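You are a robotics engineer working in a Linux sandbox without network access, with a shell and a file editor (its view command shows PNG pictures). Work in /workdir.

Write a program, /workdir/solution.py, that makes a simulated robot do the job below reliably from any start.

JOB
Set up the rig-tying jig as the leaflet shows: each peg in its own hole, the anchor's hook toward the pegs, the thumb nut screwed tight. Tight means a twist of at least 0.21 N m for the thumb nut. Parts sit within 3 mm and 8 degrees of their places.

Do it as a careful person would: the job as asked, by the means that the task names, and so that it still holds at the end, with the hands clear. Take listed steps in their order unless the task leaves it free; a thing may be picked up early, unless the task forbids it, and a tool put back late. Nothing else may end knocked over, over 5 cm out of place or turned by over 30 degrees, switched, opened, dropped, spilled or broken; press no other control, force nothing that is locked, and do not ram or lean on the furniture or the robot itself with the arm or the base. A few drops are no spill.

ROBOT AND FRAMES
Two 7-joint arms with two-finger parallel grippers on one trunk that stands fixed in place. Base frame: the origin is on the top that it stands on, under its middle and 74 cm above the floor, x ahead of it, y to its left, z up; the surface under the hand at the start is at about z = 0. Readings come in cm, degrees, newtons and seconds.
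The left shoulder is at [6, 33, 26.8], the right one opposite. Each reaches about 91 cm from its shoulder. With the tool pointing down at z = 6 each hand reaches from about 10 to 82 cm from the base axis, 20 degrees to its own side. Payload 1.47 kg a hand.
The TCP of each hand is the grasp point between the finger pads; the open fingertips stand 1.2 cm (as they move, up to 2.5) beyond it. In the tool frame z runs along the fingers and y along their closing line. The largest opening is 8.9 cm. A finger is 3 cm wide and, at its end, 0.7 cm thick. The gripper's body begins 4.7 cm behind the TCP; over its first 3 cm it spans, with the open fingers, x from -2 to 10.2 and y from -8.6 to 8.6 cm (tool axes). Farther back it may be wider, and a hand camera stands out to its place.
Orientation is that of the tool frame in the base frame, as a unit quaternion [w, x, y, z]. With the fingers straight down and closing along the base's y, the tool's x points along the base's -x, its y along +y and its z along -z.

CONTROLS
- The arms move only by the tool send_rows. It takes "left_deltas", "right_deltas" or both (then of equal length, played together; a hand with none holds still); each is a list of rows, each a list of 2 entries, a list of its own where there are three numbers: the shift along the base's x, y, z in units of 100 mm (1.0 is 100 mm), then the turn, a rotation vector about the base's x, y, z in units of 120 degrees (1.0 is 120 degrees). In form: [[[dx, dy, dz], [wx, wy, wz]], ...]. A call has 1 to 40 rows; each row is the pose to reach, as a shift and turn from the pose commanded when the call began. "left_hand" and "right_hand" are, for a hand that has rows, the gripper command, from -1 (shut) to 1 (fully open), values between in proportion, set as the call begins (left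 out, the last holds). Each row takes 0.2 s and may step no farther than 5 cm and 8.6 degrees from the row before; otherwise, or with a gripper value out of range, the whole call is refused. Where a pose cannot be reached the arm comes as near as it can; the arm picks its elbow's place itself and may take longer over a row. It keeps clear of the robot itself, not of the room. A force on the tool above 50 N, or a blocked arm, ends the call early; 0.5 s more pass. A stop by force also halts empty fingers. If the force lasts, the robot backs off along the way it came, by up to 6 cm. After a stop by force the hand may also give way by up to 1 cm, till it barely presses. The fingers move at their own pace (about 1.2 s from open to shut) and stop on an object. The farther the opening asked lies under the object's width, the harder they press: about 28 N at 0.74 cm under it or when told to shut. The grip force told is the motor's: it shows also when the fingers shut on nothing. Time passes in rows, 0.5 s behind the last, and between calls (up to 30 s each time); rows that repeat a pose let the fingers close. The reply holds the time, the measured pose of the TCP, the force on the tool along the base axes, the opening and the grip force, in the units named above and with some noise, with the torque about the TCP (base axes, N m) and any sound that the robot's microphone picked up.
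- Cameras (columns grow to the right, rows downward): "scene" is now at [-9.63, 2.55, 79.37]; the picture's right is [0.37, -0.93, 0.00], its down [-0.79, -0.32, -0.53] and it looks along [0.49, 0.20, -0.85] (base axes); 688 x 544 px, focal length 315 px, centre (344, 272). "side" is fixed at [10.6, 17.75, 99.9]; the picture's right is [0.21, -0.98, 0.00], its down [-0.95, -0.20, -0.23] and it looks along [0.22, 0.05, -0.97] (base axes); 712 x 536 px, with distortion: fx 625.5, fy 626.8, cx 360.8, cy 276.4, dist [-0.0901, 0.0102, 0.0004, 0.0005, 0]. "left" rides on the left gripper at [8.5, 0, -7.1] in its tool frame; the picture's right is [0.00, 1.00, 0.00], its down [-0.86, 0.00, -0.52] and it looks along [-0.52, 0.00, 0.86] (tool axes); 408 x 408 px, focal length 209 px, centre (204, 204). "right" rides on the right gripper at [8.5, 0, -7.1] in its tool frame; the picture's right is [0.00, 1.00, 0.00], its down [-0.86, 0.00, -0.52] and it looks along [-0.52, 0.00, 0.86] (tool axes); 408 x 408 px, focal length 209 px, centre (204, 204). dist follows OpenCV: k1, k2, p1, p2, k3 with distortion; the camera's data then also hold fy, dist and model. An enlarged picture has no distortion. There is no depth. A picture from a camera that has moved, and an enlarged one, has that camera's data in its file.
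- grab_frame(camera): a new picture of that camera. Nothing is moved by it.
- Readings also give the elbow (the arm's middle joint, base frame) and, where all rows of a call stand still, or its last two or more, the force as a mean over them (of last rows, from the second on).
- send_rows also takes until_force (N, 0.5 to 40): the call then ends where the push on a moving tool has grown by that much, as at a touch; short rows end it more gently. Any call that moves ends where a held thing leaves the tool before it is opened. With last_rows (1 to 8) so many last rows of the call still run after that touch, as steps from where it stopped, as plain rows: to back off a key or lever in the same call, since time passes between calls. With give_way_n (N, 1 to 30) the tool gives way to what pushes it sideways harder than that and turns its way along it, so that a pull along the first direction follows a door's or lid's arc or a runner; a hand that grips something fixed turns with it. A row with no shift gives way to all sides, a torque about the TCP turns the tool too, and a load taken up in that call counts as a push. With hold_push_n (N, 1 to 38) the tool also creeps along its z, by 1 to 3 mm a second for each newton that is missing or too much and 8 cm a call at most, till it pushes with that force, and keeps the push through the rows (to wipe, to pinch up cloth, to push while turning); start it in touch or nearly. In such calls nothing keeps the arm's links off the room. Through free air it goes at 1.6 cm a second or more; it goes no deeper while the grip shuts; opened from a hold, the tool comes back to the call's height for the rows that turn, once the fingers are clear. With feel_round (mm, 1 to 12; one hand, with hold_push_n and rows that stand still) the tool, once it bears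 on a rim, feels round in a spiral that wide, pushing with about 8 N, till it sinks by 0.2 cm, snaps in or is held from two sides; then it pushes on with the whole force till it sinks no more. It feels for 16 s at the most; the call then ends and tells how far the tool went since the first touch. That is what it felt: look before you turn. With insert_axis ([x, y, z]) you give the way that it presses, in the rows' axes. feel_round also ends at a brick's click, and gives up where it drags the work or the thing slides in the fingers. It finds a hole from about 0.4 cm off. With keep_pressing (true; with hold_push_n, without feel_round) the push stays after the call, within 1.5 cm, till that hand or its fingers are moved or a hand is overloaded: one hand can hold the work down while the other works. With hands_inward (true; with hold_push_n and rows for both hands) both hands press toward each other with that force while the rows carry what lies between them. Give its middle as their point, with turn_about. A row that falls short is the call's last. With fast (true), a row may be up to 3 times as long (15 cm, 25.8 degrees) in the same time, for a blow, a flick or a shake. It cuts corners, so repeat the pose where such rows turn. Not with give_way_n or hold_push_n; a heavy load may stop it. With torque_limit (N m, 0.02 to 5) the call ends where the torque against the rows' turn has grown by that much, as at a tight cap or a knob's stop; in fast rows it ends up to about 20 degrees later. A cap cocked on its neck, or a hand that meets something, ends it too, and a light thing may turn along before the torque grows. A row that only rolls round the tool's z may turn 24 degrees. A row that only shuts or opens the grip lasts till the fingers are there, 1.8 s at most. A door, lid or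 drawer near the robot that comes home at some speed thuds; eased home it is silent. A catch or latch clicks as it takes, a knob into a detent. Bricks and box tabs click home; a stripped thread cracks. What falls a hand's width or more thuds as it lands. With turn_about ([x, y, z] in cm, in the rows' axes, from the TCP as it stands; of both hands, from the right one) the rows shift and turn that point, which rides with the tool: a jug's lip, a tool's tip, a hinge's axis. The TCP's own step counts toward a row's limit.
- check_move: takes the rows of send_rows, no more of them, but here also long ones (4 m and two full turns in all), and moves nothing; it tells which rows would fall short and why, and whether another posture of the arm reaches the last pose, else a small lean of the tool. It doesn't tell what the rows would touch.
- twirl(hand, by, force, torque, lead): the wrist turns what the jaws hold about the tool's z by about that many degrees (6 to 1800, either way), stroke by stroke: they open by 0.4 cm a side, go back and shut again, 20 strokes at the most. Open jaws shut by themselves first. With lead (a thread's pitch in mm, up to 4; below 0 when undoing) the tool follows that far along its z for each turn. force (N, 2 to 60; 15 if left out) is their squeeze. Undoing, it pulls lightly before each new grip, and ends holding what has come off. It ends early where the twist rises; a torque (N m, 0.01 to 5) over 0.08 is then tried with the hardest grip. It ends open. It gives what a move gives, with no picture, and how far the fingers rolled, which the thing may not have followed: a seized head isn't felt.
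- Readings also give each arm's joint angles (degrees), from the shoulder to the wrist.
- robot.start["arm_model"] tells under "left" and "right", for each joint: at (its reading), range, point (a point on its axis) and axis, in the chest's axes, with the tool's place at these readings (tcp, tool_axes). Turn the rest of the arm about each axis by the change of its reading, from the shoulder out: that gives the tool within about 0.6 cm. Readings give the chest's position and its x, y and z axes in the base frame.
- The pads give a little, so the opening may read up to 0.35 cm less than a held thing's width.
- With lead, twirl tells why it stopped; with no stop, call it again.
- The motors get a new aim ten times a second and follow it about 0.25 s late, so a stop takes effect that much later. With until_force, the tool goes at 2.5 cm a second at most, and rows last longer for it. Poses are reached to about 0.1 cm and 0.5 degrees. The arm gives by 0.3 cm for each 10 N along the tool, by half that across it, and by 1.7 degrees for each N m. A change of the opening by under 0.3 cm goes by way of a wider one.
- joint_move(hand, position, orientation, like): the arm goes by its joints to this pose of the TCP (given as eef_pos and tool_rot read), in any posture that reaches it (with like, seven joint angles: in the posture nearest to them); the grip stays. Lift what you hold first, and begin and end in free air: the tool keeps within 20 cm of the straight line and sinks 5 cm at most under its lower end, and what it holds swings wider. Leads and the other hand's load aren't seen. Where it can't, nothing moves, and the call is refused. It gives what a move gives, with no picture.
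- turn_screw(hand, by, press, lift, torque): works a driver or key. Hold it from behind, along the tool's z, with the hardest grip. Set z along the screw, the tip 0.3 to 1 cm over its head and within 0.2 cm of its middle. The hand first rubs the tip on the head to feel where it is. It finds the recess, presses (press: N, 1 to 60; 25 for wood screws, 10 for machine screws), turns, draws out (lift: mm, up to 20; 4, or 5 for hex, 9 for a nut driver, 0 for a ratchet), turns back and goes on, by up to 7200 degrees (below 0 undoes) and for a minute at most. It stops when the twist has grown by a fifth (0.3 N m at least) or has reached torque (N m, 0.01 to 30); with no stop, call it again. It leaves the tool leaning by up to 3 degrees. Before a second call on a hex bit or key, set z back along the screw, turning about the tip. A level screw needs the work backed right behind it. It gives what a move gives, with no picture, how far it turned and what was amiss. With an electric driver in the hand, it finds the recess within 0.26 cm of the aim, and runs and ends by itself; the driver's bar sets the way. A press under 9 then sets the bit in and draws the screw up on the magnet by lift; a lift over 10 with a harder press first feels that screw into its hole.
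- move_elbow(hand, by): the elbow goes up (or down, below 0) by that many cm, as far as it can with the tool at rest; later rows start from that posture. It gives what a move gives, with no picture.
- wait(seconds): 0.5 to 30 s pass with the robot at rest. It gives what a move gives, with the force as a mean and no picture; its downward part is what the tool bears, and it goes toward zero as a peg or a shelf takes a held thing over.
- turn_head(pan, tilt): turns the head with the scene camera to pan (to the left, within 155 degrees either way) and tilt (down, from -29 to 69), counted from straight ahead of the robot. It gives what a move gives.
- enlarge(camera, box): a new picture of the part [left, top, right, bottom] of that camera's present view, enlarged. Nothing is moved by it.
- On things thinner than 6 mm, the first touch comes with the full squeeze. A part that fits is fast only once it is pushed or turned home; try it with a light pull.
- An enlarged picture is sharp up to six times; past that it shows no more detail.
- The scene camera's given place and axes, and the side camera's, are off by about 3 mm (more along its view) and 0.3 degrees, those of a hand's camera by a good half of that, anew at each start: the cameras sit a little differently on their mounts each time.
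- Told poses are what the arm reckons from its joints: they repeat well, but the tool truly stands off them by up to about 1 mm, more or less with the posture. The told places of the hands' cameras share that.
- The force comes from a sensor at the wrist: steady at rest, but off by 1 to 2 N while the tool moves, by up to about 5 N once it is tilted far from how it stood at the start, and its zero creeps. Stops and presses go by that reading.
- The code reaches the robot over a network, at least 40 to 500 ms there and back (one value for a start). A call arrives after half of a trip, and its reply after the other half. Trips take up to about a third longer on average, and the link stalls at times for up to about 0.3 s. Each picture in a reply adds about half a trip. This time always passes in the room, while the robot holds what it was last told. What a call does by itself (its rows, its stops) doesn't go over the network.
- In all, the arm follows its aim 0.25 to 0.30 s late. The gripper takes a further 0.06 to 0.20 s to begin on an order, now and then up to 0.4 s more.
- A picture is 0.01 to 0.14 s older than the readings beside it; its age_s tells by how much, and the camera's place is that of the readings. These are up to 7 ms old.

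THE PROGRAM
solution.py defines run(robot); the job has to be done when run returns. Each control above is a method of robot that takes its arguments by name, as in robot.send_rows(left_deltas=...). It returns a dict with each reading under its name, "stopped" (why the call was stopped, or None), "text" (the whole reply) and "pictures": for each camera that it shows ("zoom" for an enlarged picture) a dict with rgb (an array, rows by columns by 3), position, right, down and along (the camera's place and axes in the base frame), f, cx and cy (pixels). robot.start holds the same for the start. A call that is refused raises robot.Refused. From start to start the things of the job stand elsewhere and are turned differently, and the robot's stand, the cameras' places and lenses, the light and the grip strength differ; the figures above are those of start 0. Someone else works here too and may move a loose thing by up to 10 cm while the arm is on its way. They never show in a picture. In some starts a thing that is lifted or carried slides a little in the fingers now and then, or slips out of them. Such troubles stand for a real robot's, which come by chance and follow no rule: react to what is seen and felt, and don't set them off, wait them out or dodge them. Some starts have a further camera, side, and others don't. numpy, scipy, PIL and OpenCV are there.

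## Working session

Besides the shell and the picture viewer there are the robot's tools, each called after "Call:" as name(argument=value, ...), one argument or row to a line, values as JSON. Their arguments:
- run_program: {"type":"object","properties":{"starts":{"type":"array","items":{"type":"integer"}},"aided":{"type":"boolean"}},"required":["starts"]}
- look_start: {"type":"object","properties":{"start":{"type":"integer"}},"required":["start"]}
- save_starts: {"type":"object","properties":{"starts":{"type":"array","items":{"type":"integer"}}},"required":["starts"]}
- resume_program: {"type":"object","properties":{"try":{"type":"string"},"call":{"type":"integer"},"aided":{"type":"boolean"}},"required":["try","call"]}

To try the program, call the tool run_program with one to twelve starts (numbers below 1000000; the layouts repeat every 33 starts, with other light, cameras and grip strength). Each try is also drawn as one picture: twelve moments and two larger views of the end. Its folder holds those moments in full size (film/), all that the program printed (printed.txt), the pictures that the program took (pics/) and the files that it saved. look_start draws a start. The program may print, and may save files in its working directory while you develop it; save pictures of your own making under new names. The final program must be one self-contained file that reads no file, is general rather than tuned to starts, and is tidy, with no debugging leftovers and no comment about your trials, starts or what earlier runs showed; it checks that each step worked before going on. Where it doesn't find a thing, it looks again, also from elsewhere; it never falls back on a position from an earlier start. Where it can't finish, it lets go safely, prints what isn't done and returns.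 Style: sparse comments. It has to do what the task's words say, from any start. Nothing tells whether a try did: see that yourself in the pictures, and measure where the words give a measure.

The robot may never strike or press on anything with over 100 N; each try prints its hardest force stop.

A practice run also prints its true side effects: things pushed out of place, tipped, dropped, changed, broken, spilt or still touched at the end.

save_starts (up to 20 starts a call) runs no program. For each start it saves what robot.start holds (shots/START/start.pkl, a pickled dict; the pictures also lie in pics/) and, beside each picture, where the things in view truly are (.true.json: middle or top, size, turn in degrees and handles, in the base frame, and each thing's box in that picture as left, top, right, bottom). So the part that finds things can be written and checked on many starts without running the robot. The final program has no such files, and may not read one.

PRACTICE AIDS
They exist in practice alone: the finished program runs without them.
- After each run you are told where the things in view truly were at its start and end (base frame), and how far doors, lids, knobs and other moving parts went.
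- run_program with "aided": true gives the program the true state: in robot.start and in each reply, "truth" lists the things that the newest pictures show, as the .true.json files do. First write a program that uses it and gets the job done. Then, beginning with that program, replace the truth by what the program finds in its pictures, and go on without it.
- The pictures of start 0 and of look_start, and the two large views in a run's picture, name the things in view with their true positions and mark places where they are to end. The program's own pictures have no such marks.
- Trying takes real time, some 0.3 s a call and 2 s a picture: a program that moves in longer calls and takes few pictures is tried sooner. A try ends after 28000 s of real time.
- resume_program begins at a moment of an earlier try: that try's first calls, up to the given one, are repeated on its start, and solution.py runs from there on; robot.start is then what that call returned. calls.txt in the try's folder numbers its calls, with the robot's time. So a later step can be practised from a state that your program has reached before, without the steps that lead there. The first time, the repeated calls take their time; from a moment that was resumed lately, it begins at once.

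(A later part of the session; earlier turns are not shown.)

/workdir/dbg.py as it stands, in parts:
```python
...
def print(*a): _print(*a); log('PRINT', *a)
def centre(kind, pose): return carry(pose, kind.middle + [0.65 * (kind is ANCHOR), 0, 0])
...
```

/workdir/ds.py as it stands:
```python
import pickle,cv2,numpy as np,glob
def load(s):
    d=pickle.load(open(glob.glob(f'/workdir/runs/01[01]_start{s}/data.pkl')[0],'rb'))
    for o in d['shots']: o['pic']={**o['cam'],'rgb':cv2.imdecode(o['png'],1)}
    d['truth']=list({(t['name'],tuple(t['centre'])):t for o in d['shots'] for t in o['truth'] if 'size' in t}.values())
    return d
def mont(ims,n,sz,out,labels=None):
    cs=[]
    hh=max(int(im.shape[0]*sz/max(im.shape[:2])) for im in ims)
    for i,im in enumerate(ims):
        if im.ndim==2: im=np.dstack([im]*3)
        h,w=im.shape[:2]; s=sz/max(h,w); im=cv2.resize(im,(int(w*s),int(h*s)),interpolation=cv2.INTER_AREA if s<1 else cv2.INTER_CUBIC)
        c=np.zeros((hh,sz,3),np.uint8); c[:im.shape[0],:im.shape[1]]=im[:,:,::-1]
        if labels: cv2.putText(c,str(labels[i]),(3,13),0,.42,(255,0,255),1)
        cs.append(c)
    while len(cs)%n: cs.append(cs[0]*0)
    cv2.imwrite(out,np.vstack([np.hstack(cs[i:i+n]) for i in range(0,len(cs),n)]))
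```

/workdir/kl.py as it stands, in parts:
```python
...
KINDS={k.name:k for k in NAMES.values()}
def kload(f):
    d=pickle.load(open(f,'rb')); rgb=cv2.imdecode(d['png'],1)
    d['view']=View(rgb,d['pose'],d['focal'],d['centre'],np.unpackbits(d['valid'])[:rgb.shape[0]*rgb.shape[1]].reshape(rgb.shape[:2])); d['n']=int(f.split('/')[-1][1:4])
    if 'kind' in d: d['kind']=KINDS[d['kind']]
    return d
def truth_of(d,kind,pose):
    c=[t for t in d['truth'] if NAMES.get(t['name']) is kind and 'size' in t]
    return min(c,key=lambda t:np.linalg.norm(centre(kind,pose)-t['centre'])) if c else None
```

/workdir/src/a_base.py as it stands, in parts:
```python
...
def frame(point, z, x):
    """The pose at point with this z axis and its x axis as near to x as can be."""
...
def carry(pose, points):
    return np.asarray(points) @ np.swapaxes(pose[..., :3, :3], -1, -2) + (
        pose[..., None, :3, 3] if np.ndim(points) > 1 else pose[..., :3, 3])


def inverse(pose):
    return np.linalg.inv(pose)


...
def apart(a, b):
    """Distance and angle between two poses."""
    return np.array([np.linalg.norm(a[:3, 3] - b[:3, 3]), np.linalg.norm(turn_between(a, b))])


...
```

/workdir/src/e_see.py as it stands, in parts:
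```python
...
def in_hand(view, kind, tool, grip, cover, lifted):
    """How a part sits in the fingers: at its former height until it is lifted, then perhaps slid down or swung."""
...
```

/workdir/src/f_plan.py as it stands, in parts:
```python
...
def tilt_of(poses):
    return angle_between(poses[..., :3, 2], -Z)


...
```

```bash
cd /workdir && cat pl.py kl.py t_why.py build.py; ls runs; ls shots | head -40
```

```text
import sys,os
exec(open('/workdir/kl.py').read())
PEGPLAN={HOLES[0]:'red',HOLES[3]:'yellow',HOLES[5]:'red',HOLES[7]:'blue',HOLES[10]:'blue'}
class R: start=pickle.load(open('/workdir/shots/2/start.pkl','rb'))
def world(run):
    bench=Bench(); bench.seats=seats(PEGPLAN); rig=Rig(R,bench); eyes=Eyes(rig,bench)
    for h in HANDS: rig.now[h+'_joint angles']=PARKED
    cache=f'/workdir/runs/{run}/world.pkl'
    if not os.path.exists(cache):
        for f in sorted(glob.glob(f'/workdir/runs/{run}/k*'))[:5]:
            if 'spot' not in f: break
            d=kload(f); bench.jig=d['jig']; eyes.spot(d['view'],d['cover'])
        pickle.dump((bench.jig,[(p.kind.name,p.pose) for p in bench.loose]),open(cache,'wb'))
    bench.jig,L=pickle.load(open(cache,'rb')); bench.loose=[SimpleNamespace(kind=KINDS[k],pose=p,score=9,edges=.8,paint=.8) for k,p in L]
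    return bench,rig,eyes,Planner(rig,bench)
def nearest_part(bench,x,y): return min(bench.loose,key=lambda p:np.hypot(*(where(p)[:2]-[x,y])))
import pickle
exec(open('/workdir/vt.py').read())
KINDS={k.name:k for k in NAMES.values()}
def kload(f):
    d=pickle.load(open(f,'rb')); rgb=cv2.imdecode(d['png'],1)
    d['view']=View(rgb,d['pose'],d['focal'],d['centre'],np.unpackbits(d['valid'])[:rgb.shape[0]*rgb.shape[1]].reshape(rgb.shape[:2])); d['n']=int(f.split('/')[-1][1:4])
    if 'kind' in d: d['kind']=KINDS[d['kind']]
    return d
def truth_of(d,kind,pose):
    c=[t for t in d['truth'] if NAMES.get(t['name']) is kind and 'size' in t]
    return min(c,key=lambda t:np.linalg.norm(centre(kind,pose)-t['centre'])) if c else None
exec(open('/workdir/pl.py').read())
for run,x,y in (('012_start9',18.3,39.2),('012_start13',16.7,29.6),('012_start17',24.1,23),('012_start2',17.5,49.3),('012_start2',16.9,38.6)):
    bench,rig,eyes,pl=world(run); part=nearest_part(bench,x,y); kind=part.kind
    print(run,kind.name,where(part),'axis',part.pose[:3,2])
    poses=(frame(part.pose[:3, 3], part.pose[:3, 2], [0.01, 0, 1]) if kind.round else part.pose)@kind.twins
    stat={}
    for grip,width,cost in grips(kind):
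        tools=poses@inverse(grip); tools=tools[(np.abs(tools[:,2,1])<.1)&(tilt_of(tools)<STEEPEST)]
        if not len(tools): continue
        c=pl.hand_costs(part,tools,width)
        for t,ci in zip(tools,c):
            key=(int(round(tilt_of(t)/5)*5),int(round(heading(t[:3,2])/5)*5) if tilt_of(t)>3 else 0,int(round(heading(t[:3,0])/5)*5),width); s=stat.setdefault(key,[0,0,None]); s[0]+=1
            if ci<np.inf:
                s[1]+=1
                if s[2] is None: s[2]=[(rig.posture(h,t,EASY) is not None, rig.posture(h,rig.hover(h,t,load_of(kind,grip)),EASY) is not None, len(rig.arms[h].postures(t))) for h in HANDS]
    for k,s in sorted(stat.items()):
        if s[1]: print('   tilt %d toward %d x %d w %.1f'%k,s[0],s[1],' '.join('%d%d/%d'%q for q in s[2]))
import sys,glob
src=''.join(open(f).read() for f in sorted(glob.glob('/workdir/src/*.py')))
for extra in sys.argv[1:]: src+='\n\n'+open(extra).read()
open('/workdir/solution.py','w').write(src)
002_start0
003_start8
004_start11
005_start11
006_start6
007_start6
008_start11
008_start6
009_start11
009_start6
010_start13
010_start17
010_start19
010_start2
010_start5
010_start9
011_start6
012_start0
012_start11
012_start13
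012_start17
012_start19
012_start2
012_start5
012_start9
013_start1
013_start3
013_start4
013_start6
0
1
10
11
12
13
14
15
16
17
18
19
2
3
4
5
6
7
8
9
```

```bash
cd /workdir && ls runs/012_start9 | head -20; ls runs/012_start9/film | head; cat vt.py; cat t_lim3.py | head -50; cat fl.sh; ls shots/9 shots/9/pics
```

```text
calls.txt
film
film.png
k001_spot.pkl
k002_spot.pkl
k003_seat.pkl
k004_spot.pkl
k005_seat.pkl
k006_spot.pkl
k007_seat.pkl
k008_spot.pkl
k009_seat.pkl
k010_spot.pkl
k011_seat.pkl
k012_spot.pkl
k013_seat.pkl
k014_spot.pkl
k015_seat.pkl
k016_spot.pkl
k017_seat.pkl
00_0s.png
01_11s.png
02_21s.png
03_42s.png
04_57s.png
05_92s.png
06_117s.png
07_145s.png
08_174s.png
09_214s.png
import os; os.environ['OPENBLAS_NUM_THREADS']='1'
import time,glob
exec(''.join(open(f).read() for f in sorted(glob.glob('/workdir/src/*.py'))))
import ds
np.set_printoptions(precision=2,suppress=True,linewidth=170)
NAMES={'hook anchor':ANCHOR,'line guide':GUIDE,'felt pad':FELT,'brake disc':DISC,'leader spool':SPOOL,'thumb nut':NUT,'red peg':PEGS['red'],'blue peg':PEGS['blue'],'yellow peg':PEGS['yellow']}
def centre(kind,pose): return carry(pose,kind.middle+[0.65*(kind is ANCHOR),0,0])
def draw(view,shape,pose,cover=(),point=None,reach=None,px=240):
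    if reach is None: reach=shape.radius+.8; point=carry(pose,shape.middle)
    v=view.around(point,reach,px/2/reach); im=(255*(v.rgb/255.)**.75).astype('u1')
    _,p,n,l=shape.outline(pose,v,cover)
    for q in p[l>0.02]: cv2.circle(im,(int(q[0]*8),int(q[1]*8)),5,(0,255,255),-1,cv2.LINE_AA,3)
    return im
def mosaic(d):
    T=[o['pic'] for o in d['shots'] if o['tag']=='tile']; base=View.of([o['pic'] for o in d['shots'] if o['tag']=='scene'][-1]); z=5
    big=View(np.zeros((544*z,688*z,3),'u1'),base.pose,base.focal*z,(base.centre+.5)*z-.5,np.zeros((544*z,688*z),'u1'))
    for p in T:
        v=View.of(p); W=big.lens@big.pose[:3,:3].T@v.pose[:3,:3]@inverse(v.lens)
        m=cv2.warpPerspective(v.valid,W,tuple(big.size),flags=0); big.rgb[m>0]=cv2.warpPerspective(v.rgb,W,tuple(big.size),borderMode=1)[m>0]; big.valid|=m
    x,y,w,h=cv2.boundingRect(big.valid)
    return View(big.rgb[y:y+h,x:x+w].copy(),big.pose,big.focal,big.centre-[x,y],big.valid[y:y+h,x:x+w].copy())
def fingers(tool,w):
    tip=finger_tip(w); return moved([box((3.4,1.6,6),(0,s*(w/2+.75),tip-2.95)) for s in(1,-1)],tool)
def cal(d):
    C=[o for o in d['shots'] if o['tag']=='cal']
    return calibrate([View.of(o['pic']) for o in C],[fingers(o['tool'],8.9) for o in C],d['jig'],[.2]*3+[.2]*3,[1,1,.02,.1,.1,2])
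__name__='x'
exec(open('/workdir/t_lim.py').read())
from scipy.optimize import minimize
S=[o for o in J if o['res']=='ok' or np.abs(o['q']-o['q0']).max()<40]
ok=np.array([o['res']=='ok' for o in S]); print(len(S),(~ok).sum())
by=collections.defaultdict(list)
for o in S:
    arm=rig.arms[o['hand']]; body=arm.body(o['q']); other=rig.arms[other_hand(o['hand'])].body(o['other'])
    for name,tr in (('own',body[:3]),('oth',other[:3])):
        T=np.vstack(tr); d=np.linalg.norm(body[7][:,None,:3]-T[:,:3],axis=-1)-body[7][:,None,3]-T[:,3]
        i,j=np.unravel_index(d.argmin(),d.shape)
        if d.min()<4.5: by[name,int(i),int(np.searchsorted([5,9],j,'right'))].append((round(float(d.min()),1),o['res']=='ok',int(j)))
print(HAND_BALLS)
for k,v in sorted(by.items()):
    if len(v)>3: print(k,'OK',sorted(g for g,ok,j in v if ok)[:7],'REF',sorted(g for g,ok,j in v if not ok)[::-1][:7])
#!/bin/bash
sed -e 's/"\(left\|right\) joints allow[^"]*"//' $1 | grep -v "^joint_move.* None\|^grab_frame\|^send_rows.* None \[\]\|^check_move" | cut -c1-${2:-200}
shots/9:
pics
start.pkl

shots/9/pics:
000_left.json
000_left.png
000_left.true.json
000_right.json
000_right.png
000_right.true.json
000_scene.json
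000_scene.png
000_scene.true.json
000_side.json
000_side.png
000_side.true.json
```

View /workdir/start0/pics/000_scene.png

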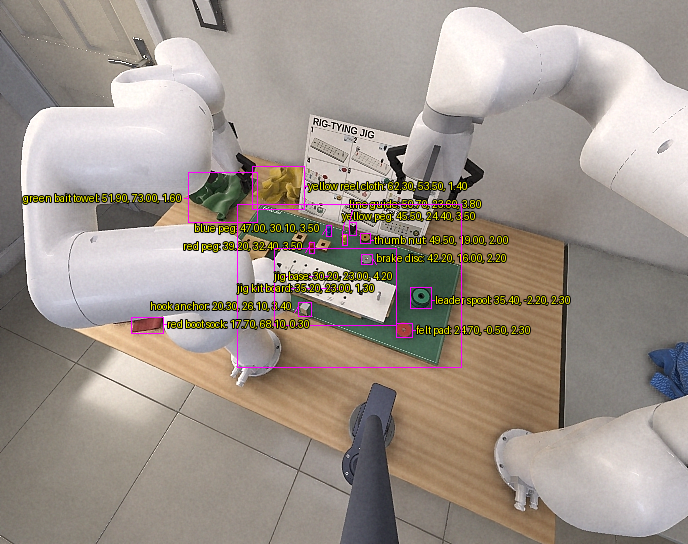

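```bash
cd /workdir && cat km.py; python t_why.py 2>&1 | head -80; for r in 9 13 17 2; do python - <<EOF
import json,glob
import pickle
t=[]
seen={}
for f in glob.glob('/workdir/shots/$r/pics/*.true.json'):
    d=json.load(open(f))
    d=d if isinstance(d,list) else d.get('things',d)
    for o in d:
        if 'centre' in o: seen[(o['name'],tuple(o['centre']))]=o
print('start $r')
for k,o in sorted(seen.items()):
    if 'sock' in k[0] or 'cloth' in k[0] or 'towel' in k[0]: continue
    print('  ',k[0],k[1],o.get('tilt'),o.get('yaw'))
EOF
done
```

```text
import sys
exec(open('/workdir/kl.py').read())
# usage: run n x y reach ...
ims=[];L=[]
for spec in sys.argv[1:]:
    run,n,*rest=spec.split(','); f=glob.glob(f'/workdir/runs/{run}/k{int(n):03d}_*')[0]; d=kload(f); v=d['view']
    if rest: x,y,r=map(float,rest); v=v.around(np.array([x,y,1.5]),r,180/r)
    ims.append((255*(v.rgb/255.)**.75).astype('u1')); L.append(spec)
ds.mont(ims,min(4,len(ims)),360,'v/a.png',L)
012_start9 anchor [18.03 39.66  2.14] axis [ 0.  0. -1.]
   tilt 0 toward 0 x -60 w 2.0 4 3 01/57 00/0
   tilt 0 toward 0 x 120 w 2.0 4 3 01/57 00/0
   tilt 30 toward -60 x -60 w 2.0 20 6 11/70 00/0
   tilt 30 toward -60 x 120 w 2.0 20 6 11/71 00/0
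   tilt 30 toward 120 x -60 w 2.0 20 6 11/64 10/30
   tilt 30 toward 120 x 120 w 2.0 20 6 11/64 10/30
   tilt 60 toward -60 x -60 w 2.0 20 5 11/83 00/0
012_start13 blue peg [16.74 29.56  0.7 ] axis [-0.79 -0.61  0.  ]
   tilt 0 toward 0 x -140 w 1.4 25 10 00/52 00/28
   tilt 0 toward 0 x 40 w 1.4 25 10 00/46 00/28
   tilt 15 toward 40 x -140 w 1.4 25 3 00/41 00/28
   tilt 15 toward 40 x 40 w 1.4 25 3 00/43 00/28
   tilt 30 toward -145 x -140 w 1.4 25 2 00/78 00/0
   tilt 30 toward -145 x 40 w 1.4 25 2 01/80 00/0
   tilt 30 toward 40 x -140 w 1.4 25 2 00/58 00/76
   tilt 30 toward 40 x 40 w 1.4 25 2 00/63 00/76
   tilt 45 toward 40 x -140 w 1.4 25 2 00/58 00/96
   tilt 45 toward 40 x 40 w 1.4 25 2 00/63 00/96
   tilt 60 toward -140 x -140 w 1.4 25 1 01/90 00/0
   tilt 60 toward 40 x 35 w 1.4 25 1 00/88 00/106
012_start17 blue peg [24.1  22.93  1.9 ] axis [-0.92 -0.4   0.  ]
012_start2 red peg [17.54 49.29  0.7 ] axis [-0.02 -1.   -0.  ]
012_start2 yellow peg [16.96 38.76  0.7 ] axis [-0.97  0.23  0.  ]
   tilt 0 toward 0 x -15 w 1.4 25 10 00/49 00/0
   tilt 0 toward 0 x 165 w 1.4 25 10 00/55 00/0
   tilt 15 toward -15 x -15 w 1.4 25 3 00/34 00/0
   tilt 15 toward -15 x 165 w 1.4 25 3 00/34 00/0
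   tilt 30 toward -15 x -15 w 1.4 25 2 00/45 00/0
   tilt 30 toward -15 x 165 w 1.4 25 2 00/40 00/0
   tilt 30 toward 165 x -15 w 1.4 25 2 11/90 00/0
   tilt 30 toward 165 x 165 w 1.4 25 2 11/89 00/0
   tilt 45 toward -15 x -15 w 1.4 25 2 00/58 00/0
   tilt 45 toward -15 x 165 w 1.4 25 2 00/52 00/0
   tilt 60 toward -15 x -15 w 1.4 25 1 00/90 00/0
start 9
   blue peg (44.3, 36.2, 3.5) 0 123.0
   blue peg (49.3, 26.6, 3.5) 0 -42.0
   brake disc (42.2, -4.0, 2.2) 0 -90.0
   felt pad (24.7, -20.5, 2.3) 0 -90.0
   green peg (29.7, 32.0, 3.6) 0 -90.0
   hook anchor (18.3, 39.2, 2.2) 180 -65.0
   jig base (30.2, 3.0, 4.2) 0 -90.0
   jig kit board (35.2, 3.0, 1.3) 0 -90.0
   jig leaflet (62.7, 3.0, 13.3) 0 -90.0
   leader spool (16.4, -24.8, 1.1) 0 66.0
   line guide (41.7, -15.6, 3.8) 0 65.0
   red peg (20.7, 10.7, 3.5) 0 -58.0
   red peg (21.4, 24.0, 3.5) 0 93.0
   thumb nut (15.0, -1.9, 0.8) 0 25.0
   yellow peg (41.6, 23.3, 3.5) 0 -79.0
start 13
   blue peg (16.7, 29.6, 0.7) 90 -52.0
   blue peg (43.5, 25.1, 3.5) 0 136.0
   brake disc (42.2, -4.0, 2.2) 0 -90.0
   felt pad (24.7, -20.5, 2.3) 0 -90.0
   green peg (29.7, 32.0, 3.6) 0 -90.0
   hook anchor (20.0, 23.5, 3.4) 0 23.0
   jig base (30.2, 3.0, 4.2) 0 -90.0
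   jig kit board (35.2, 3.0, 1.3) 0 -90.0
   jig leaflet (62.5, 2.4, 13.3) 0 -90.0
   leader spool (38.6, -24.5, 2.3) 0 17.0
   line guide (20.2, 8.9, 3.8) 0 -87.0
   red peg (38.9, 31.4, 3.5) 0 -13.0
   red peg (47.6, 9.4, 3.5) 0 -18.0
   thumb nut (17.6, -11.1, 1.4) 90 97.0
   yellow peg (47.0, 20.6, 3.5) 0 -153.0
start 17
   blue peg (16.0, 4.0, 2.3) 0 166.0
   blue peg (24.1, 23.0, 1.9) 90 -66.0
   brake disc (42.2, -4.0, 2.2) 0 -90.0
   felt pad (24.7, -20.5, 2.3) 0 -90.0
   green peg (29.7, 32.0, 3.6) 0 -90.0
   hook anchor (16.8, 12.0, 2.2) 0 -2.0
   jig base (30.2, 3.0, 4.2) 0 -90.0
   jig leaflet (62.7, 3.0, 13.3) 0 -90.0
   leader spool (36.9, -28.2, 2.3) 0 39.0
   line guide (39.9, 26.1, 3.8) 0 165.0
   red peg (17.4, 31.8, 2.3) 0 162.0
   red peg (19.5, 38.0, 2.3) 0 101.0
   thumb nut (17.8, -8.4, 1.0) 21 163.0
   yellow peg (45.8, 7.9, 3.5) 0 -100.0
start 2
   blue peg (36.2, 57.7, 2.3) 0 -107.0
   blue peg (47.9, 46.0, 3.5) 0 -55.0
   brake disc (42.2, 16.0, 2.2) 0 -90.0
   felt pad (24.7, -0.5, 2.3) 0 -90.0
   hook anchor (43.3, 34.2, 3.4) 0 -136.0
   jig base (30.2, 23.0, 4.2) 0 -90.0
   jig kit board (35.2, 23.0, 1.3) 0 -90.0
   jig leaflet (62.7, 21.7, 13.3) 0 -91.0
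   leader spool (18.1, 24.4, 2.0) 20 83.0
   line guide (16.8, 54.7, 0.8) 90 -159.0
   red peg (15.7, 16.9, 2.3) 0 19.0
   red peg (17.5, 49.3, 0.7) 90 179.0
   thumb nut (48.0, 3.3, 2.0) 0 158.0
   yellow peg (16.9, 38.6, 0.7) 90 -104.0
```

```bash
cd /workdir && python km.py 012_start9,1,18.3,39.2,8 012_start13,1,16.7,29.6,8 012_start17,1,24.1,23,6 012_start2,1,17.5,49.3,8 012_start9,2,18.3,39.2,8 012_start13,2,16.7,29.6,8 012_start17,2,24.1,23,6 012_start2,2,17.5,45,12 2>&1 | tail -3; ls runs/012_start17/k* | head -30
```

```text
                                      ~~~~~~~~^^^^^^^^^^^^^^^^^^^^^^^^^^^^^
  File "<string>", line 786, in around
Trouble: that place is out of the picture
runs/012_start17/k001_spot.pkl
runs/012_start17/k002_ref.pkl
runs/012_start17/k003_hand.pkl
runs/012_start17/k004_hand.pkl
runs/012_start17/k005_hand.pkl
runs/012_start17/k006_hand.pkl
runs/012_start17/k007_seat.pkl
runs/012_start17/k008_ref.pkl
runs/012_start17/k009_hand.pkl
runs/012_start17/k010_hand.pkl
runs/012_start17/k011_hand.pkl
runs/012_start17/k012_hand.pkl
runs/012_start17/k013_seat.pkl
runs/012_start17/k014_ref.pkl
runs/012_start17/k015_hand.pkl
runs/012_start17/k016_hand.pkl
runs/012_start17/k017_hand.pkl
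runs/012_start17/k018_hand.pkl
runs/012_start17/k019_seat.pkl
runs/012_start17/k020_ref.pkl
runs/012_start17/k021_hand.pkl
runs/012_start17/k022_hand.pkl
runs/012_start17/k023_hand.pkl
runs/012_start17/k024_hand.pkl
runs/012_start17/k025_seat.pkl
runs/012_start17/k026_ref.pkl
runs/012_start17/k027_hand.pkl
runs/012_start17/k028_hand.pkl
runs/012_start17/k029_hand.pkl
runs/012_start17/k030_hand.pkl
```

```bash
cd /workdir && ls runs/012_start{9,13,17,2}/k*spot* | head -40; python km.py 012_start9,2 012_start13,2 012_start17,1,24.1,23,6 012_start2,2 2>&1 | tail -3
```

```text
runs/012_start13/k001_spot.pkl
runs/012_start13/k034_spot.pkl
runs/012_start13/k036_spot.pkl
runs/012_start13/k038_spot.pkl
runs/012_start13/k040_spot.pkl
runs/012_start13/k042_spot.pkl
runs/012_start13/k044_spot.pkl
runs/012_start13/k046_spot.pkl
runs/012_start13/k048_spot.pkl
runs/012_start13/k050_spot.pkl
runs/012_start17/k001_spot.pkl
runs/012_start17/k032_spot.pkl
runs/012_start17/k034_spot.pkl
runs/012_start17/k036_spot.pkl
runs/012_start17/k038_spot.pkl
runs/012_start17/k040_spot.pkl
runs/012_start17/k042_spot.pkl
runs/012_start17/k044_spot.pkl
runs/012_start17/k046_spot.pkl
runs/012_start17/k048_spot.pkl
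runs/012_start2/k001_spot.pkl
runs/012_start2/k002_spot.pkl
runs/012_start2/k003_spot.pkl
runs/012_start2/k020_spot.pkl
runs/012_start9/k001_spot.pkl
runs/012_start9/k002_spot.pkl
runs/012_start9/k004_spot.pkl
runs/012_start9/k006_spot.pkl
runs/012_start9/k008_spot.pkl
runs/012_start9/k010_spot.pkl
runs/012_start9/k012_spot.pkl
runs/012_start9/k014_spot.pkl
runs/012_start9/k016_spot.pkl
runs/012_start9/k018_spot.pkl
```

View /workdir/v/a.png

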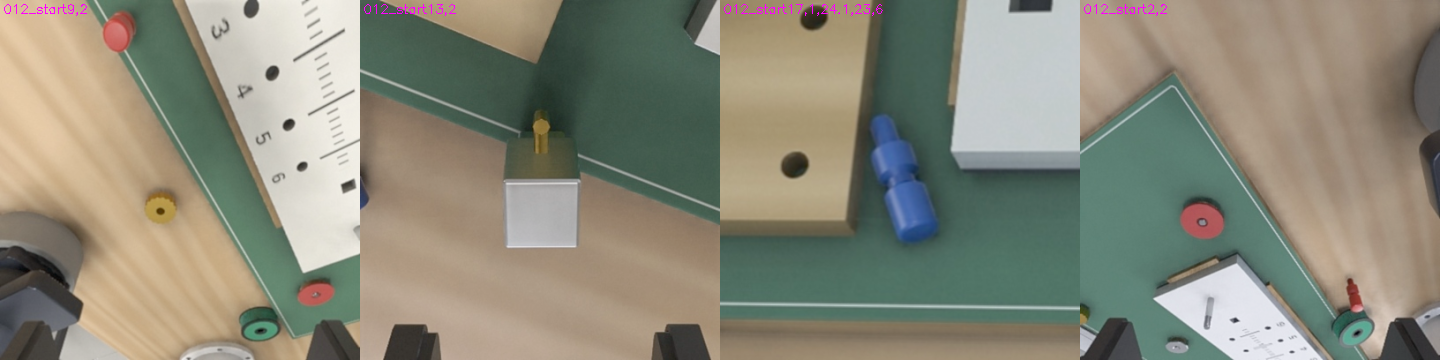

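```bash
cd /workdir && cat > t_slip.py <<'EOF'
import sys
exec(open('/workdir/kl.py').read())
for run in sys.argv[1:]:
    ref=None
    for f in sorted(glob.glob(f'/workdir/runs/{run}/k*hand.pkl')):
        d=pickle.load(open(f,'rb')); kind=KINDS[d['kind']]; n=int(f.split('/')[-1][1:4])
        t=truth_of(d,kind,d['tool']@d['grip'])
        if t is None: continue
        loc=carry(inverse(d['tool']),np.array(t['centre']))
        if not d['lifted']: ref=loc; prev=loc; continue
        if np.linalg.norm(loc-prev)>0.17: print(run,n,kind.name,'tool-frame',loc-prev,'world',d['tool'][:3,:3]@(loc-prev),'tilt',t['tilt'],'tooltilt %.0f'%tilt_of(d['tool']))
        prev=loc
EOF
python t_slip.py 011_start6 012_start{0,11,13,17,19,2,5}; grep -h "PRINT" runs/012_start{0,11,19,5}/log.txt | cut -c1-150
```

```text
 139   276 PRINT Trying again: joint_move was refused (it found no way there; nothing moved).
 233   460 PRINT Trying again: joint_move was refused (it found no way there; nothing moved).
 380   894 PRINT The jig is set up.
 249   412 PRINT Trying again: the felt pad did not go into its place.
 295   478 PRINT Trying again: the felt pad did not go into its place.
 404   801 PRINT The jig is set up.
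  50    97 PRINT Trying again: the anchor can't be put there as it is held.
 349   608 PRINT Trying again: the brake disc can't be taken where it lies.
 381   803 PRINT The jig is set up.
  52   103 PRINT Trying again: a part slipped out of the fingers.
  76   152 PRINT Trying again: the anchor can't be put there as it is held.
 147   288 PRINT Trying again: the anchor is not where it was.
 233   447 PRINT Trying again: joint_move was refused (it found no way there; nothing moved).
 417   916 PRINT The jig is set up.Traceback (most recent call last):
  File "/workdir/t_slip.py", line 10, in <module>
    if not d['lifted']: ref=loc; prev=loc; continue
           ~^^^^^^^^^^
KeyError: 'lifted'
```

```bash
cd /workdir && grep -v "^.\{11\}    [a-z ]* at \[" runs/012_start11/log.txt | sed 's/ \+/ /g' | cut -c1-175 | sed -n '/FILL felt/,/FILL spool/p' | head -70
```

```text
 212 365 FILL felt pad 0
 212 365 plan 0.3s felt pad left cost 0.3 tilt 0 -> 0 w 4.0 tcp [ 24.64 -20.38 4.17]
 215 368 refresh felt pad at [ 24.78 -20.43 2.25] tilt 0 yaw 0 ERR [ 0.08 0.07 -0.05] (tilt 0 yaw -90.0) sc 17.7 e 0.84 p 0.80 #44
 220 378 closed felt pad moved [-0.11 -0. 0. ] [-0.7 -0. -0. ] at [ 24.86 -20.35 2.25] tilt 1 yaw 14 ERR [ 0.16 0.05 -0.05] (tilt 2 yaw -91.0) sc 14.7 e 0.81 p 0.83 #45
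 222 380 in_hand felt pad moved [0. 0.03 0.03] [-0.1 -0. -0. ] at [ 24.86 -20.41 11.18] tilt 1 yaw 14 ERR [ 0.16 0.09 -0.12] (tilt 2 yaw -91.0) sc 14.8 e 0.81 p 0.84 #46
 222 380 taken, opening 3.82 force 8.8
 224 382 in_hand felt pad moved [ 0. -0.03 0.03] [-0. -0.1 0. ] at [ 30.24 -11.52 11.17] tilt 0 yaw 60 ERR [ 0.14 0.18 -0.13] (tilt 1 yaw -46.0) sc 14.8 e 0.81 p 0.83 #47
 227 385 in_hand felt pad moved [ 0. -0.05 0. ] [-0.1 -0.1 0. ] at [ 30.15 -11.59 8.03] tilt 0 yaw 60 ERR [ 0.15 0.11 -0.17] (tilt 1 yaw -46.0) sc 15.1 e 0.84 p 0.82 #48
 228 385 jig_here [ 0.13 -0.01 -0. ] 
 233 392 send_rows {'until_force': 4} stopped: stopped in row 10 (left hand): the force on the tool changed pos [ 30.31 -11.54 9.11] F [-0.4 -0.4 0.1] []
 236 395 in_hand felt pad moved [-0. -0.05 -0.02] [-0.1 -0. 0. ] at [ 30.18 -11.59 7.98] tilt 0 yaw 60 ERR [ 0.08 0.11 -0.12] (tilt 1 yaw -46.0) sc 15.2 e 0.85 p 0.82 #49
 237 395 jig_here [ 0.14 -0. 0.02] 
 241 402 send_rows {'until_force': 4} stopped: stopped in row 12 (left hand): the force on the tool changed pos [ 30.17 -11.6 9.15] F [-0.4 0.1 0.3] []
 244 405 in_hand felt pad moved [ 0. -0.05 -0.01] [-0.1 -0. 0. ] at [ 30.11 -11.53 8.11] tilt 0 yaw 60 ERR [ 0.11 0.17 -0.09] (tilt 1 yaw -46.0) sc 15.0 e 0.83 p 0.82 #50
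 245 405 jig_here [ 0.14 -0. 0.02] 
 248 411 send_rows {'until_force': 4} stopped: stopped in row 12 (left hand): the force on the tool changed pos [ 30.27 -11.59 9.14] F [-0.3 0.1 0.5] []
 249 412 PRINT Trying again: the felt pad did not go into its place.
 252 416 in_hand felt pad moved [ 0. -0.03 0.06] [-0. -0.2 0. ] at [ 44.12 -13.42 11.16] tilt 0 yaw 75 ERR [ 0.12 0.18 -0.14] (tilt 1 yaw -31.0) sc 15.4 e 0.84 p 0.83 #51
 255 426 send_rows {'until_force': 3} stopped: stopped in row 16 (left hand): the force on the tool changed pos [ 44.17 -13.44 3.64] F [-0.2 -0.3 0.9] []
 257 429 FILL felt pad 1
 257 429 plan 0.3s felt pad left cost 2.2 tilt 0 -> 0 w 4.0 tcp [ 44.16 -13.39 3.62]
 260 431 refresh felt pad at [ 44.24 -13.49 1.34] tilt 0 yaw 0 ERR [ 0.04 0.11 -0.06] (tilt 0 yaw -31.0) sc 18.2 e 0.85 p 0.81 #52
 265 441 closed felt pad moved [-0.23 -0.02 -0. ] [-1.1 -0.2 0. ] at [ 44.37 -13.28 1.35] tilt 1 yaw 75 ERR [ 0.07 0.22 -0.15] (tilt 5 yaw -34.0) sc 13.6 e 0.74 p 0.83 #53
 267 443 in_hand felt pad moved [ 0. -0.04 0.05] [-0.1 -0. 0. ] at [ 44.41 -13.3 11.19] tilt 1 yaw 75 ERR [ 0.11 0.2 -0.21] (tilt 5 yaw -34.0) sc 13.7 e 0.74 p 0.83 #54
 267 443 taken, opening 3.82 force 6.8
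 269 446 in_hand felt pad moved [ 0. -0.05 -0.02] [-0.1 -0.1 0. ] at [ 30.28 -11.55 11.22] tilt 0 yaw 75 ERR [ 0.08 0.15 -0.18] (tilt 3 yaw -34.0) sc 13.1 e 0.72 p 0.83 #55
 272 448 in_hand felt pad moved [ 0. -0.03 0.02] [-0.1 -0.1 0. ] at [ 30.2 -11.55 8.03] tilt 0 yaw 75 ERR [ 0.1 0.25 -0.17] (tilt 3 yaw -34.0) sc 13.0 e 0.72 p 0.81 #56
 273 448 jig_here [ 0.11 -0.01 0.01] 
 278 456 send_rows {'until_force': 4} stopped: stopped in row 12 (left hand): the force on the tool changed pos [ 30.2 -11.75 9.38] F [-0.2 0. 0.4] []
 281 459 in_hand felt pad moved [ 0. -0.02 -0.01] [-0.1 -0.1 0. ] at [ 30.2 -11.54 8.06] tilt 0 yaw 75 ERR [ 0.1 0.16 -0.14] (tilt 3 yaw -34.0) sc 13.4 e 0.75 p 0.81 #57
 282 459 jig_here [ 0.11 -0.01 0.02] 
 285 465 send_rows {'until_force': 4} stopped: stopped in row 11 (left hand): the force on the tool changed pos [ 30.2 -11.74 9.37] F [-0.3 0.2 0.5] []
 288 468 in_hand felt pad moved [ 0. -0.03 0.02] [-0.1 -0.1 0. ] at [ 30.15 -11.53 8.06] tilt 0 yaw 75 ERR [ 0.15 0.17 -0.14] (tilt 3 yaw -34.0) sc 13.0 e 0.72 p 0.81 #58
 289 468 jig_here [ 0.12 -0.01 0.02] 
 294 476 send_rows {'until_force': 4} stopped: stopped in row 13 (left hand): the force on the tool changed pos [ 30.16 -11.68 9.28] F [-0.3 -0.4 0. ] []
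 295 478 PRINT Trying again: the felt pad did not go into its place.
 298 481 in_hand felt pad moved [-0. -0.05 0.01] [-0.1 -0. 0. ] at [ 44.26 -13.35 11.18] tilt 1 yaw 75 ERR [ 0.06 0.25 -0.22] (tilt 4 yaw -34.0) sc 13.7 e 0.75 p 0.83 #59
 301 491 send_rows {'until_force': 3} stopped: stopped in row 21 (left hand): the force on the tool changed pos [ 44.02 -13.61 3.67] F [-0.1 -0.3 0.9] []
 303 494 FILL felt pad 2
 303 494 plan 0.3s felt pad left cost 2.2 tilt 0 -> 0 w 4.0 tcp [ 44.16 -13.39 3.62]
 306 496 refresh felt pad at [ 44.11 -13.57 1.34] tilt 0 yaw 0 ERR [ 0.11 0.03 -0.06] (tilt 0 yaw -34.0) sc 18.5 e 0.87 p 0.81 #60
 311 505 closed felt pad moved [-0.02 -0.07 0. ] [0.6 0.1 0. ] at [ 44.14 -13.56 1.34] tilt 1 yaw 75 ERR [ 0.04 0.04 -0.06] (tilt 1 yaw -34.0) sc 15.0 e 0.81 p 0.83 #61
 313 507 in_hand felt pad moved [-0. -0.01 0.01] [ 0. 0.1 -0. ] at [ 44.21 -13.56 11.15] tilt 1 yaw 75 ERR [ 0.11 0.04 -0.05] (tilt 1 yaw -34.0) sc 15.5 e 0.84 p 0.84 #62
 313 507 taken, opening 3.78 force 6.3
 315 509 in_hand felt pad moved [-0. -0.03 0.02] [0. 0.1 0. ] at [ 30.12 -11.48 11.14] tilt 0 yaw 75 ERR [ 0.12 0.12 -0.06] (tilt 0 yaw -33.0) sc 14.6 e 0.81 p 0.83 #63
 318 512 in_hand felt pad moved [-0. -0. -0.04] [-0. 0.1 -0. ] at [ 30.19 -11.56 8.11] tilt 0 yaw 75 ERR [0.09 0.14 0.01] (tilt 0 yaw -33.0) sc 15.0 e 0.83 p 0.82 #64
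 319 512 jig_here [ 0.13 -0.01 0.02] 
 324 525 inserted lift 0.60
 327 528 jig_here [ 0.1 -0. -0.01] 
 327 528 check felt pad home True lift -0.07 at [ 30.25 -11.52 3.27] tilt 0 yaw -90 ERR [ 0.05 0.08 -0.13] (tilt 0 yaw -33.0) sc 13.0 e 0.82 p 0.73 #65
 327 528 FILL spool 0
```

```bash
cd /workdir && python t_slip.py 012_start{0,11,13,17,19,2,5}; cat > t_close.py <<'EOF'
import sys,re
exec(open('/workdir/kl.py').read())
for run in sys.argv[1:]:
    last=None
    for f in sorted(glob.glob(f'/workdir/runs/{run}/k*')):
        if 'ref' in f: last=pickle.load(open(f,'rb')); continue
        if 'hand' not in f: continue
        d=kload(f); kind=d['kind']
        if d['lifted']: continue
        pose=d['tool']@d['grip']; t=truth_of(d,kind,pose); t0=truth_of(last,kind,pose)
        if t is None or t0 is None: continue
        axes=frame(0*Z,Z,np.cross(d['tool'][:3,1],Z))[:3,:3]
        seen=in_hand(d['view'],kind,d['tool'],d['grip'],d['cover'],False)
        print(run[4:],d['n'],kind.name[:6].ljust(6),'tt%2.0f'%tilt_of(d['tool']),'true move',(np.subtract(t['centre'],t0['centre']))@axes,'tilt',t0['tilt'],t['tilt'],'fit move',(centre(kind,seen.pose)-centre(kind,pose))@axes,'%.1f'%apart(seen.pose,pose)[1])
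EOF
python t_close.py 012_start{0,11,19,5} | sed 's/ \+/ /g'
```

```text
012_start0 14 guide tool-frame [ 0.07 -0.01  0.23] world [ 0.07  0.   -0.23] tilt 1 tooltilt 1
012_start0 35 yellow peg tool-frame [0.13 0.05 0.1 ] world [ 0.14 -0.01 -0.1 ] tilt 0 tooltilt 0
012_start19 65 brake disc tool-frame [-0.08 -0.13  0.07] world [ 0.15  0.04 -0.07] tilt 0 tooltilt 1
012_start2 58 blue peg tool-frame [-0.03 -0.03  0.19] world [ 0.02  0.04 -0.19] tilt 1 tooltilt 1
012_start5 42 blue peg tool-frame [0.08 0.08 0.13] world [ 0.08 -0.08 -0.13] tilt 0 tooltilt 0
start0 5 anchor tt 0 true move [0. 0. 0.] tilt 0 1 fit move [-0.04 0.01 -0. ] 0.8
start0 12 guide tt 0 true move [0. 0. 0.] tilt 0 1 fit move [ 0.04 -0.07 -0. ] 0.5
start0 18 red pe tt 0 true move [0. 0. 0.] tilt 0 1 fit move [-0.01 -0.07 -0. ] 0.6
start0 24 blue p tt 0 true move [-0.07 0.07 0. ] tilt 0 0 fit move [-0.02 0.02 -0. ] 0.4
start0 28 blue p tt41 true move [0. 0. 0.] tilt 90 90 fit move [-0.06 -0.1 0. ] 0.6
start0 34 yellow tt 0 true move [ 0.03 -0.22 0. ] tilt 0 0 fit move [-0.02 -0.1 -0. ] 0.3
start0 40 blue p tt 0 true move [-0. -0.1 0. ] tilt 0 1 fit move [ 0.02 -0.03 -0. ] 0.6
start0 46 red pe tt 0 true move [0. 0. 0.] tilt 0 0 fit move [-0.04 0.09 -0. ] 0.3
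start0 51 red pe tt45 true move [0. 0. 0.] tilt 90 90 fit move [ 0.13 -0.04 0. ] 0.1
start0 57 felt p tt 0 true move [0.03 0.14 0. ] tilt 0 1 fit move [ 0. 0.05 -0. ] 0.3
start0 63 spool tt 0 true move [0. 0. 0.] tilt 0 0 fit move [-0.04 -0.05 -0.01] 0.1
start0 69 brake tt 0 true move [0. 0. 0.] tilt 0 0 fit move [ 0.02 -0.05 0. ] 0.2
start0 75 thumb tt 0 true move [0. 0. 0.] tilt 0 0 fit move [-0.03 0.03 -0. ] 0.1
start11 3 anchor tt 0 true move [0. 0. 0.] tilt 0 0 fit move [ 0.05 -0.04 0. ] 0.8
start11 9 guide tt 0 true move [0.01 0.1 0. ] tilt 0 0 fit move [ 0.06 0.01 -0. ] 0.3
start11 15 red pe tt 0 true move [-0. -0.14 0. ] tilt 0 1 fit move [ 0.01 -0.07 -0. ] 0.2
start11 21 blue p tt 0 true move [0. 0. 0.] tilt 0 1 fit move [ 0.03 0.01 -0. ] 0.2
start11 27 yellow tt 0 true move [0. 0. 0.] tilt 0 0 fit move [ 0.03 0.01 -0. ] 0.2
start11 33 blue p tt 0 true move [0. 0.1 0. ] tilt 0 0 fit move [ 0.04 -0. -0. ] 0.4
start11 39 red pe tt 0 true move [0. 0. 0.] tilt 0 1 fit move [ 0.03 0.1 -0. ] 0.8
start11 45 felt p tt 0 true move [0.02 0.1 0. ] tilt 0 2 fit move [ 0.11 0. -0. ] 0.7
start11 53 felt p tt 0 true move [ 0.12 -0.07 0.1 ] tilt 0 5 fit move [ 0.23 -0.01 0. ] 1.2
start11 61 felt p tt 0 true move [ 0.03 -0.1 0. ] tilt 0 1 fit move [ 0.02 -0.07 -0. ] 0.6
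start11 67 spool tt 0 true move [ 0.02 -0.1 0. ] tilt 0 0 fit move [-0.02 -0.08 -0. ] 0.1
start11 73 brake tt 0 true move [-0.03 -0.1 0. ] tilt 0 0 fit move [ 0.03 -0.06 -0. ] 0.3
start11 79 thumb tt 0 true move [-0. -0.1 0. ] tilt 0 0 fit move [ 0.04 -0.09 -0. ] 0.3
start19 3 anchor tt37 true move [0.02 0.1 0.1 ] tilt 106 106 fit move [-0. 0.05 -0. ] 0.8
start19 7 anchor tt60 true move [0. 0. 0.] tilt 90 90 fit move [ 0.01 0.02 -0. ] 0.3
start19 13 guide tt15 true move [0.03 0.14 0. ] tilt 0 1 fit move [0.13 0.03 0. ] 0.5
start19 19 red pe tt 0 true move [0. 0. 0.] tilt 0 0 fit move [ 0.05 0.02 -0. ] 0.5
start19 25 blue p tt 0 true move [-0. -0.14 0. ] tilt 0 0 fit move [-0. -0.04 -0. ] 0.1
start19 32 yellow tt 0 true move [0. 0. 0.] tilt 0 0 fit move [ 0.03 0.02 -0. ] 0.4
start19 38 blue p tt 0 true move [0.03 0.1 0. ] tilt 0 1 fit move [ 0.03 0.02 -0. ] 0.1
start19 44 red pe tt 0 true move [0.03 0.1 0. ] tilt 0 1 fit move [ 0.05 0.04 -0. ] 0.3
start19 50 felt p tt 0 true move [0. 0. 0.] tilt 0 0 fit move [ 0.09 -0.03 -0. ] 0.5
start19 56 spool tt 0 true move [0. 0. 0.] tilt 0 0 fit move [ 0.05 -0. -0. ] 0.0
start19 62 brake tt 0 true move [0. 0. 0.] tilt 0 0 fit move [ 0.02 0.09 -0. ] 0.1
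start19 83 thumb tt 0 true move [0. 0. 0.] tilt 0 1 fit move [0.05 0.08 0. ] 0.2
start5 3 anchor tt45 true move [ 0.05 -0.22 0. ] tilt 90 90 fit move [ 0.05 -0.05 0.02] 0.6
start5 7 anchor tt30 true move [0. 0. 0.] tilt 89 89 fit move [ 0.04 -0.04 -0. ] 0.4
start5 12 anchor tt30 true move [0. 0. 0.] tilt 90 90 fit move [ 0.13 -0.02 0.01] 0.5
start5 17 anchor tt 0 true move [-0.09 0.05 0. ] tilt 0 1 fit move [-0.06 0.02 0. ] 1.1
start5 28 guide tt 0 true move [0.06 0.08 0. ] tilt 0 1 fit move [ 0.04 0.06 -0. ] 1.0
start5 34 red pe tt 0 true move [0. 0. 0.] tilt 0 0 fit move [ 0.04 -0.01 -0. ] 0.3
start5 40 blue p tt 0 true move [0. 0. 0.] tilt 0 0 fit move [ 0.03 -0.01 -0. ] 0.1
start5 46 yellow tt 1 true move [0. 0. 0.] tilt 0 0 fit move [ 0.02 0.04 -0. ] 0.4
start5 51 yellow tt 0 true move [0. 0.1 0. ] tilt 0 1 fit move [0.04 0.01 0. ] 0.4
start5 57 blue p tt 0 true move [0. 0. 0.] tilt 0 1 fit move [ 0.03 0.03 -0. ] 0.2
start5 63 red pe tt 0 true move [0. 0.1 0. ] tilt 0 0 fit move [ 0.03 0.02 -0. ] 0.1
start5 69 felt p tt 0 true move [0.02 0.1 0. ] tilt 0 1 fit move [ 0. 0.04 -0. ] 0.8
start5 75 spool tt13 true move [0. 0. 0.] tilt 14 14 fit move [-0.01 0.06 -0. ] 0.4
start5 81 brake tt 0 true move [0. 0. 0.] tilt 0 0 fit move [ 0.01 0.01 -0. ] 0.1
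start5 87 thumb tt 0 true move [0. 0. 0.] tilt 0 0 fit move [0.03 0.03 0. ] 0.2
```

```bash
cd /workdir && grep -v "joint angles\|elbow\|chest\|^right\|^$\|head pan\|truth" runs/012_start0/texts.txt | cut -c1-260 | tail -42; grep -v "^.\{11\}    [a-z ]* at \[" runs/012_start0/log.txt | sed 's/ \+/ /g' | cut -c1-175 | sed -n '/FILL thumb/,$p'
```

```text
stopped in row 2 (left hand): it sank and bears again, or is held from two sides; the commanded pose is now the measured one
t: 735.8
left_eef_pos: [30.14, 8.48, 9.54]
left_tool_rot: [-0.005, 0.131, 0.991, 0.003]
left_ft_force: [-1.0, 1.3, 1.5]
left_mean force: [-1.04, 1.36, 1.56]
left_wrist_torque: [-0.19, -0.14, 0.0]
left_grip_width: 4.43
left_finger_force: 0.1
fingers rolled: 360.0
strokes: 3
t: 799.9
left_eef_pos: [30.18, 8.45, 8.79]
left_tool_rot: [-0.007, 0.216, 0.976, 0.002]
left_ft_force: [-1.0, 0.9, 1.3]
left_mean force: [-1.03, 0.98, 1.42]
left_wrist_torque: [-0.14, -0.14, 0.0]
left_grip_width: 4.39
left_finger_force: 0.0
fingers rolled: 910.0
strokes: 6
t: 863.6
left_eef_pos: [30.18, 8.5, 8.59]
left_tool_rot: [-0.001, 0.216, 0.976, -0.005]
left_ft_force: [-1.1, 1.4, 1.3]
left_mean force: [-1.28, 1.17, 1.35]
left_wrist_torque: [-0.19, -0.16, 0.0]
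left_grip_width: 4.36
left_finger_force: 0.1
fingers rolled: 900.0
strokes: 6
t: 891.3
left_eef_pos: [30.16, 8.47, 9.0]
left_tool_rot: [0.0, -0.483, 0.875, 0.0]
left_ft_force: [-1.2, 0.9, 1.6]
left_mean force: [-1.13, 0.83, 1.6]
left_wrist_torque: [-0.13, -0.17, 0.0]
left_grip_width: 4.39
left_finger_force: 0.1
fingers rolled: 63.0
strokes: 3
stopped: the twist at the wrist rose to the torque asked for
 350 671 FILL thumb nut 0
 350 671 plan 2.4s thumb nut left cost 2.8 tilt 0 -> 0 w 3.0 tcp [49.42 19.12 4.2 ]
 353 679 refresh thumb nut at [49.53 19.11 1.95] tilt 0 yaw 0 ERR [ 0.03 0.11 -0.05] (tilt 0 yaw 40.0) sc 11.0 e 0.74 p 0.83 #74
 358 689 closed thumb nut moved [0.04 0.03 0. ] [-0.1 0. -0. ] at [49.5 19.09 1.95] tilt 0 yaw 15 ERR [-0. 0.09 -0.05] (tilt 0 yaw 40.0) sc 9.9 e 0.75 p 0.80 #75
 360 692 in_hand thumb nut moved [-0. -0.01 0.01] [-0. 0. 0.] at [49.51 19.11 10.83] tilt 0 yaw 15 ERR [0.01 0.11 0.03] (tilt 0 yaw 40.0) sc 9.9 e 0.73 p 0.84 #76
 360 692 taken, opening 2.92 force 24.5
 362 695 in_hand thumb nut moved [-0. 0.04 0.05] [ 0. 0. -0.] at [30.3 8.45 10.82] tilt 0 yaw -15 ERR [0. 0.05 0.02] (tilt 0 yaw 10.0) sc 8.1 e 0.65 p 0.85 #77
 365 698 in_hand thumb nut moved [ 0. -0. 0.05] [0. 0. 0.] at [30. 8.5 8.61] tilt 0 yaw -15 ERR [-0. 0.1 0.01] (tilt 0 yaw 10.0) sc 9.2 e 0.68 p 0.85 #78
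 366 698 jig_here [0.06 0.05 0. ] 
 370 708 send_rows {'until_force': 6} stopped: stopped in row 16 (left hand): the force on the tool changed pos [30.16 8.49 9.7 ] F [-0.8 0.7 1.5] []
 370 708 inserted lift 0.80
 371 736 twirl {'by': 360} stopped: None pos [30.14 8.48 9.54] F [-1. 1.3 1.5] ['fingers rolled: 360.0']
 373 800 twirl {'by': 1440} stopped: None pos [30.18 8.45 8.79] F [-1. 0.9 1.3] ['fingers rolled: 910.0']
 375 864 twirl {'by': 1440} stopped: None pos [30.18 8.5 8.59] F [-1.1 1.4 1.3] ['fingers rolled: 900.0']
 377 891 twirl {'by': 1440} stopped: the twist at the wrist rose to the torque asked for pos [30.16 8.47 9. ] F [-1.2 0.9 1.6] ['fingers rolled: 63.0']
 380 894 jig_here [ 0.04 0.1 -0.01] 
 380 894 check thumb nut home True lift 0.02 at [30.2 8.54 6.66] tilt 0 yaw -90 ERR [ 0. 0.04 -0.04] (tilt 0 yaw -12.0) sc 10.6 e 0.75 p 0.81 #79
 380 894 PRINT The jig is set up.
 382 901 END
```

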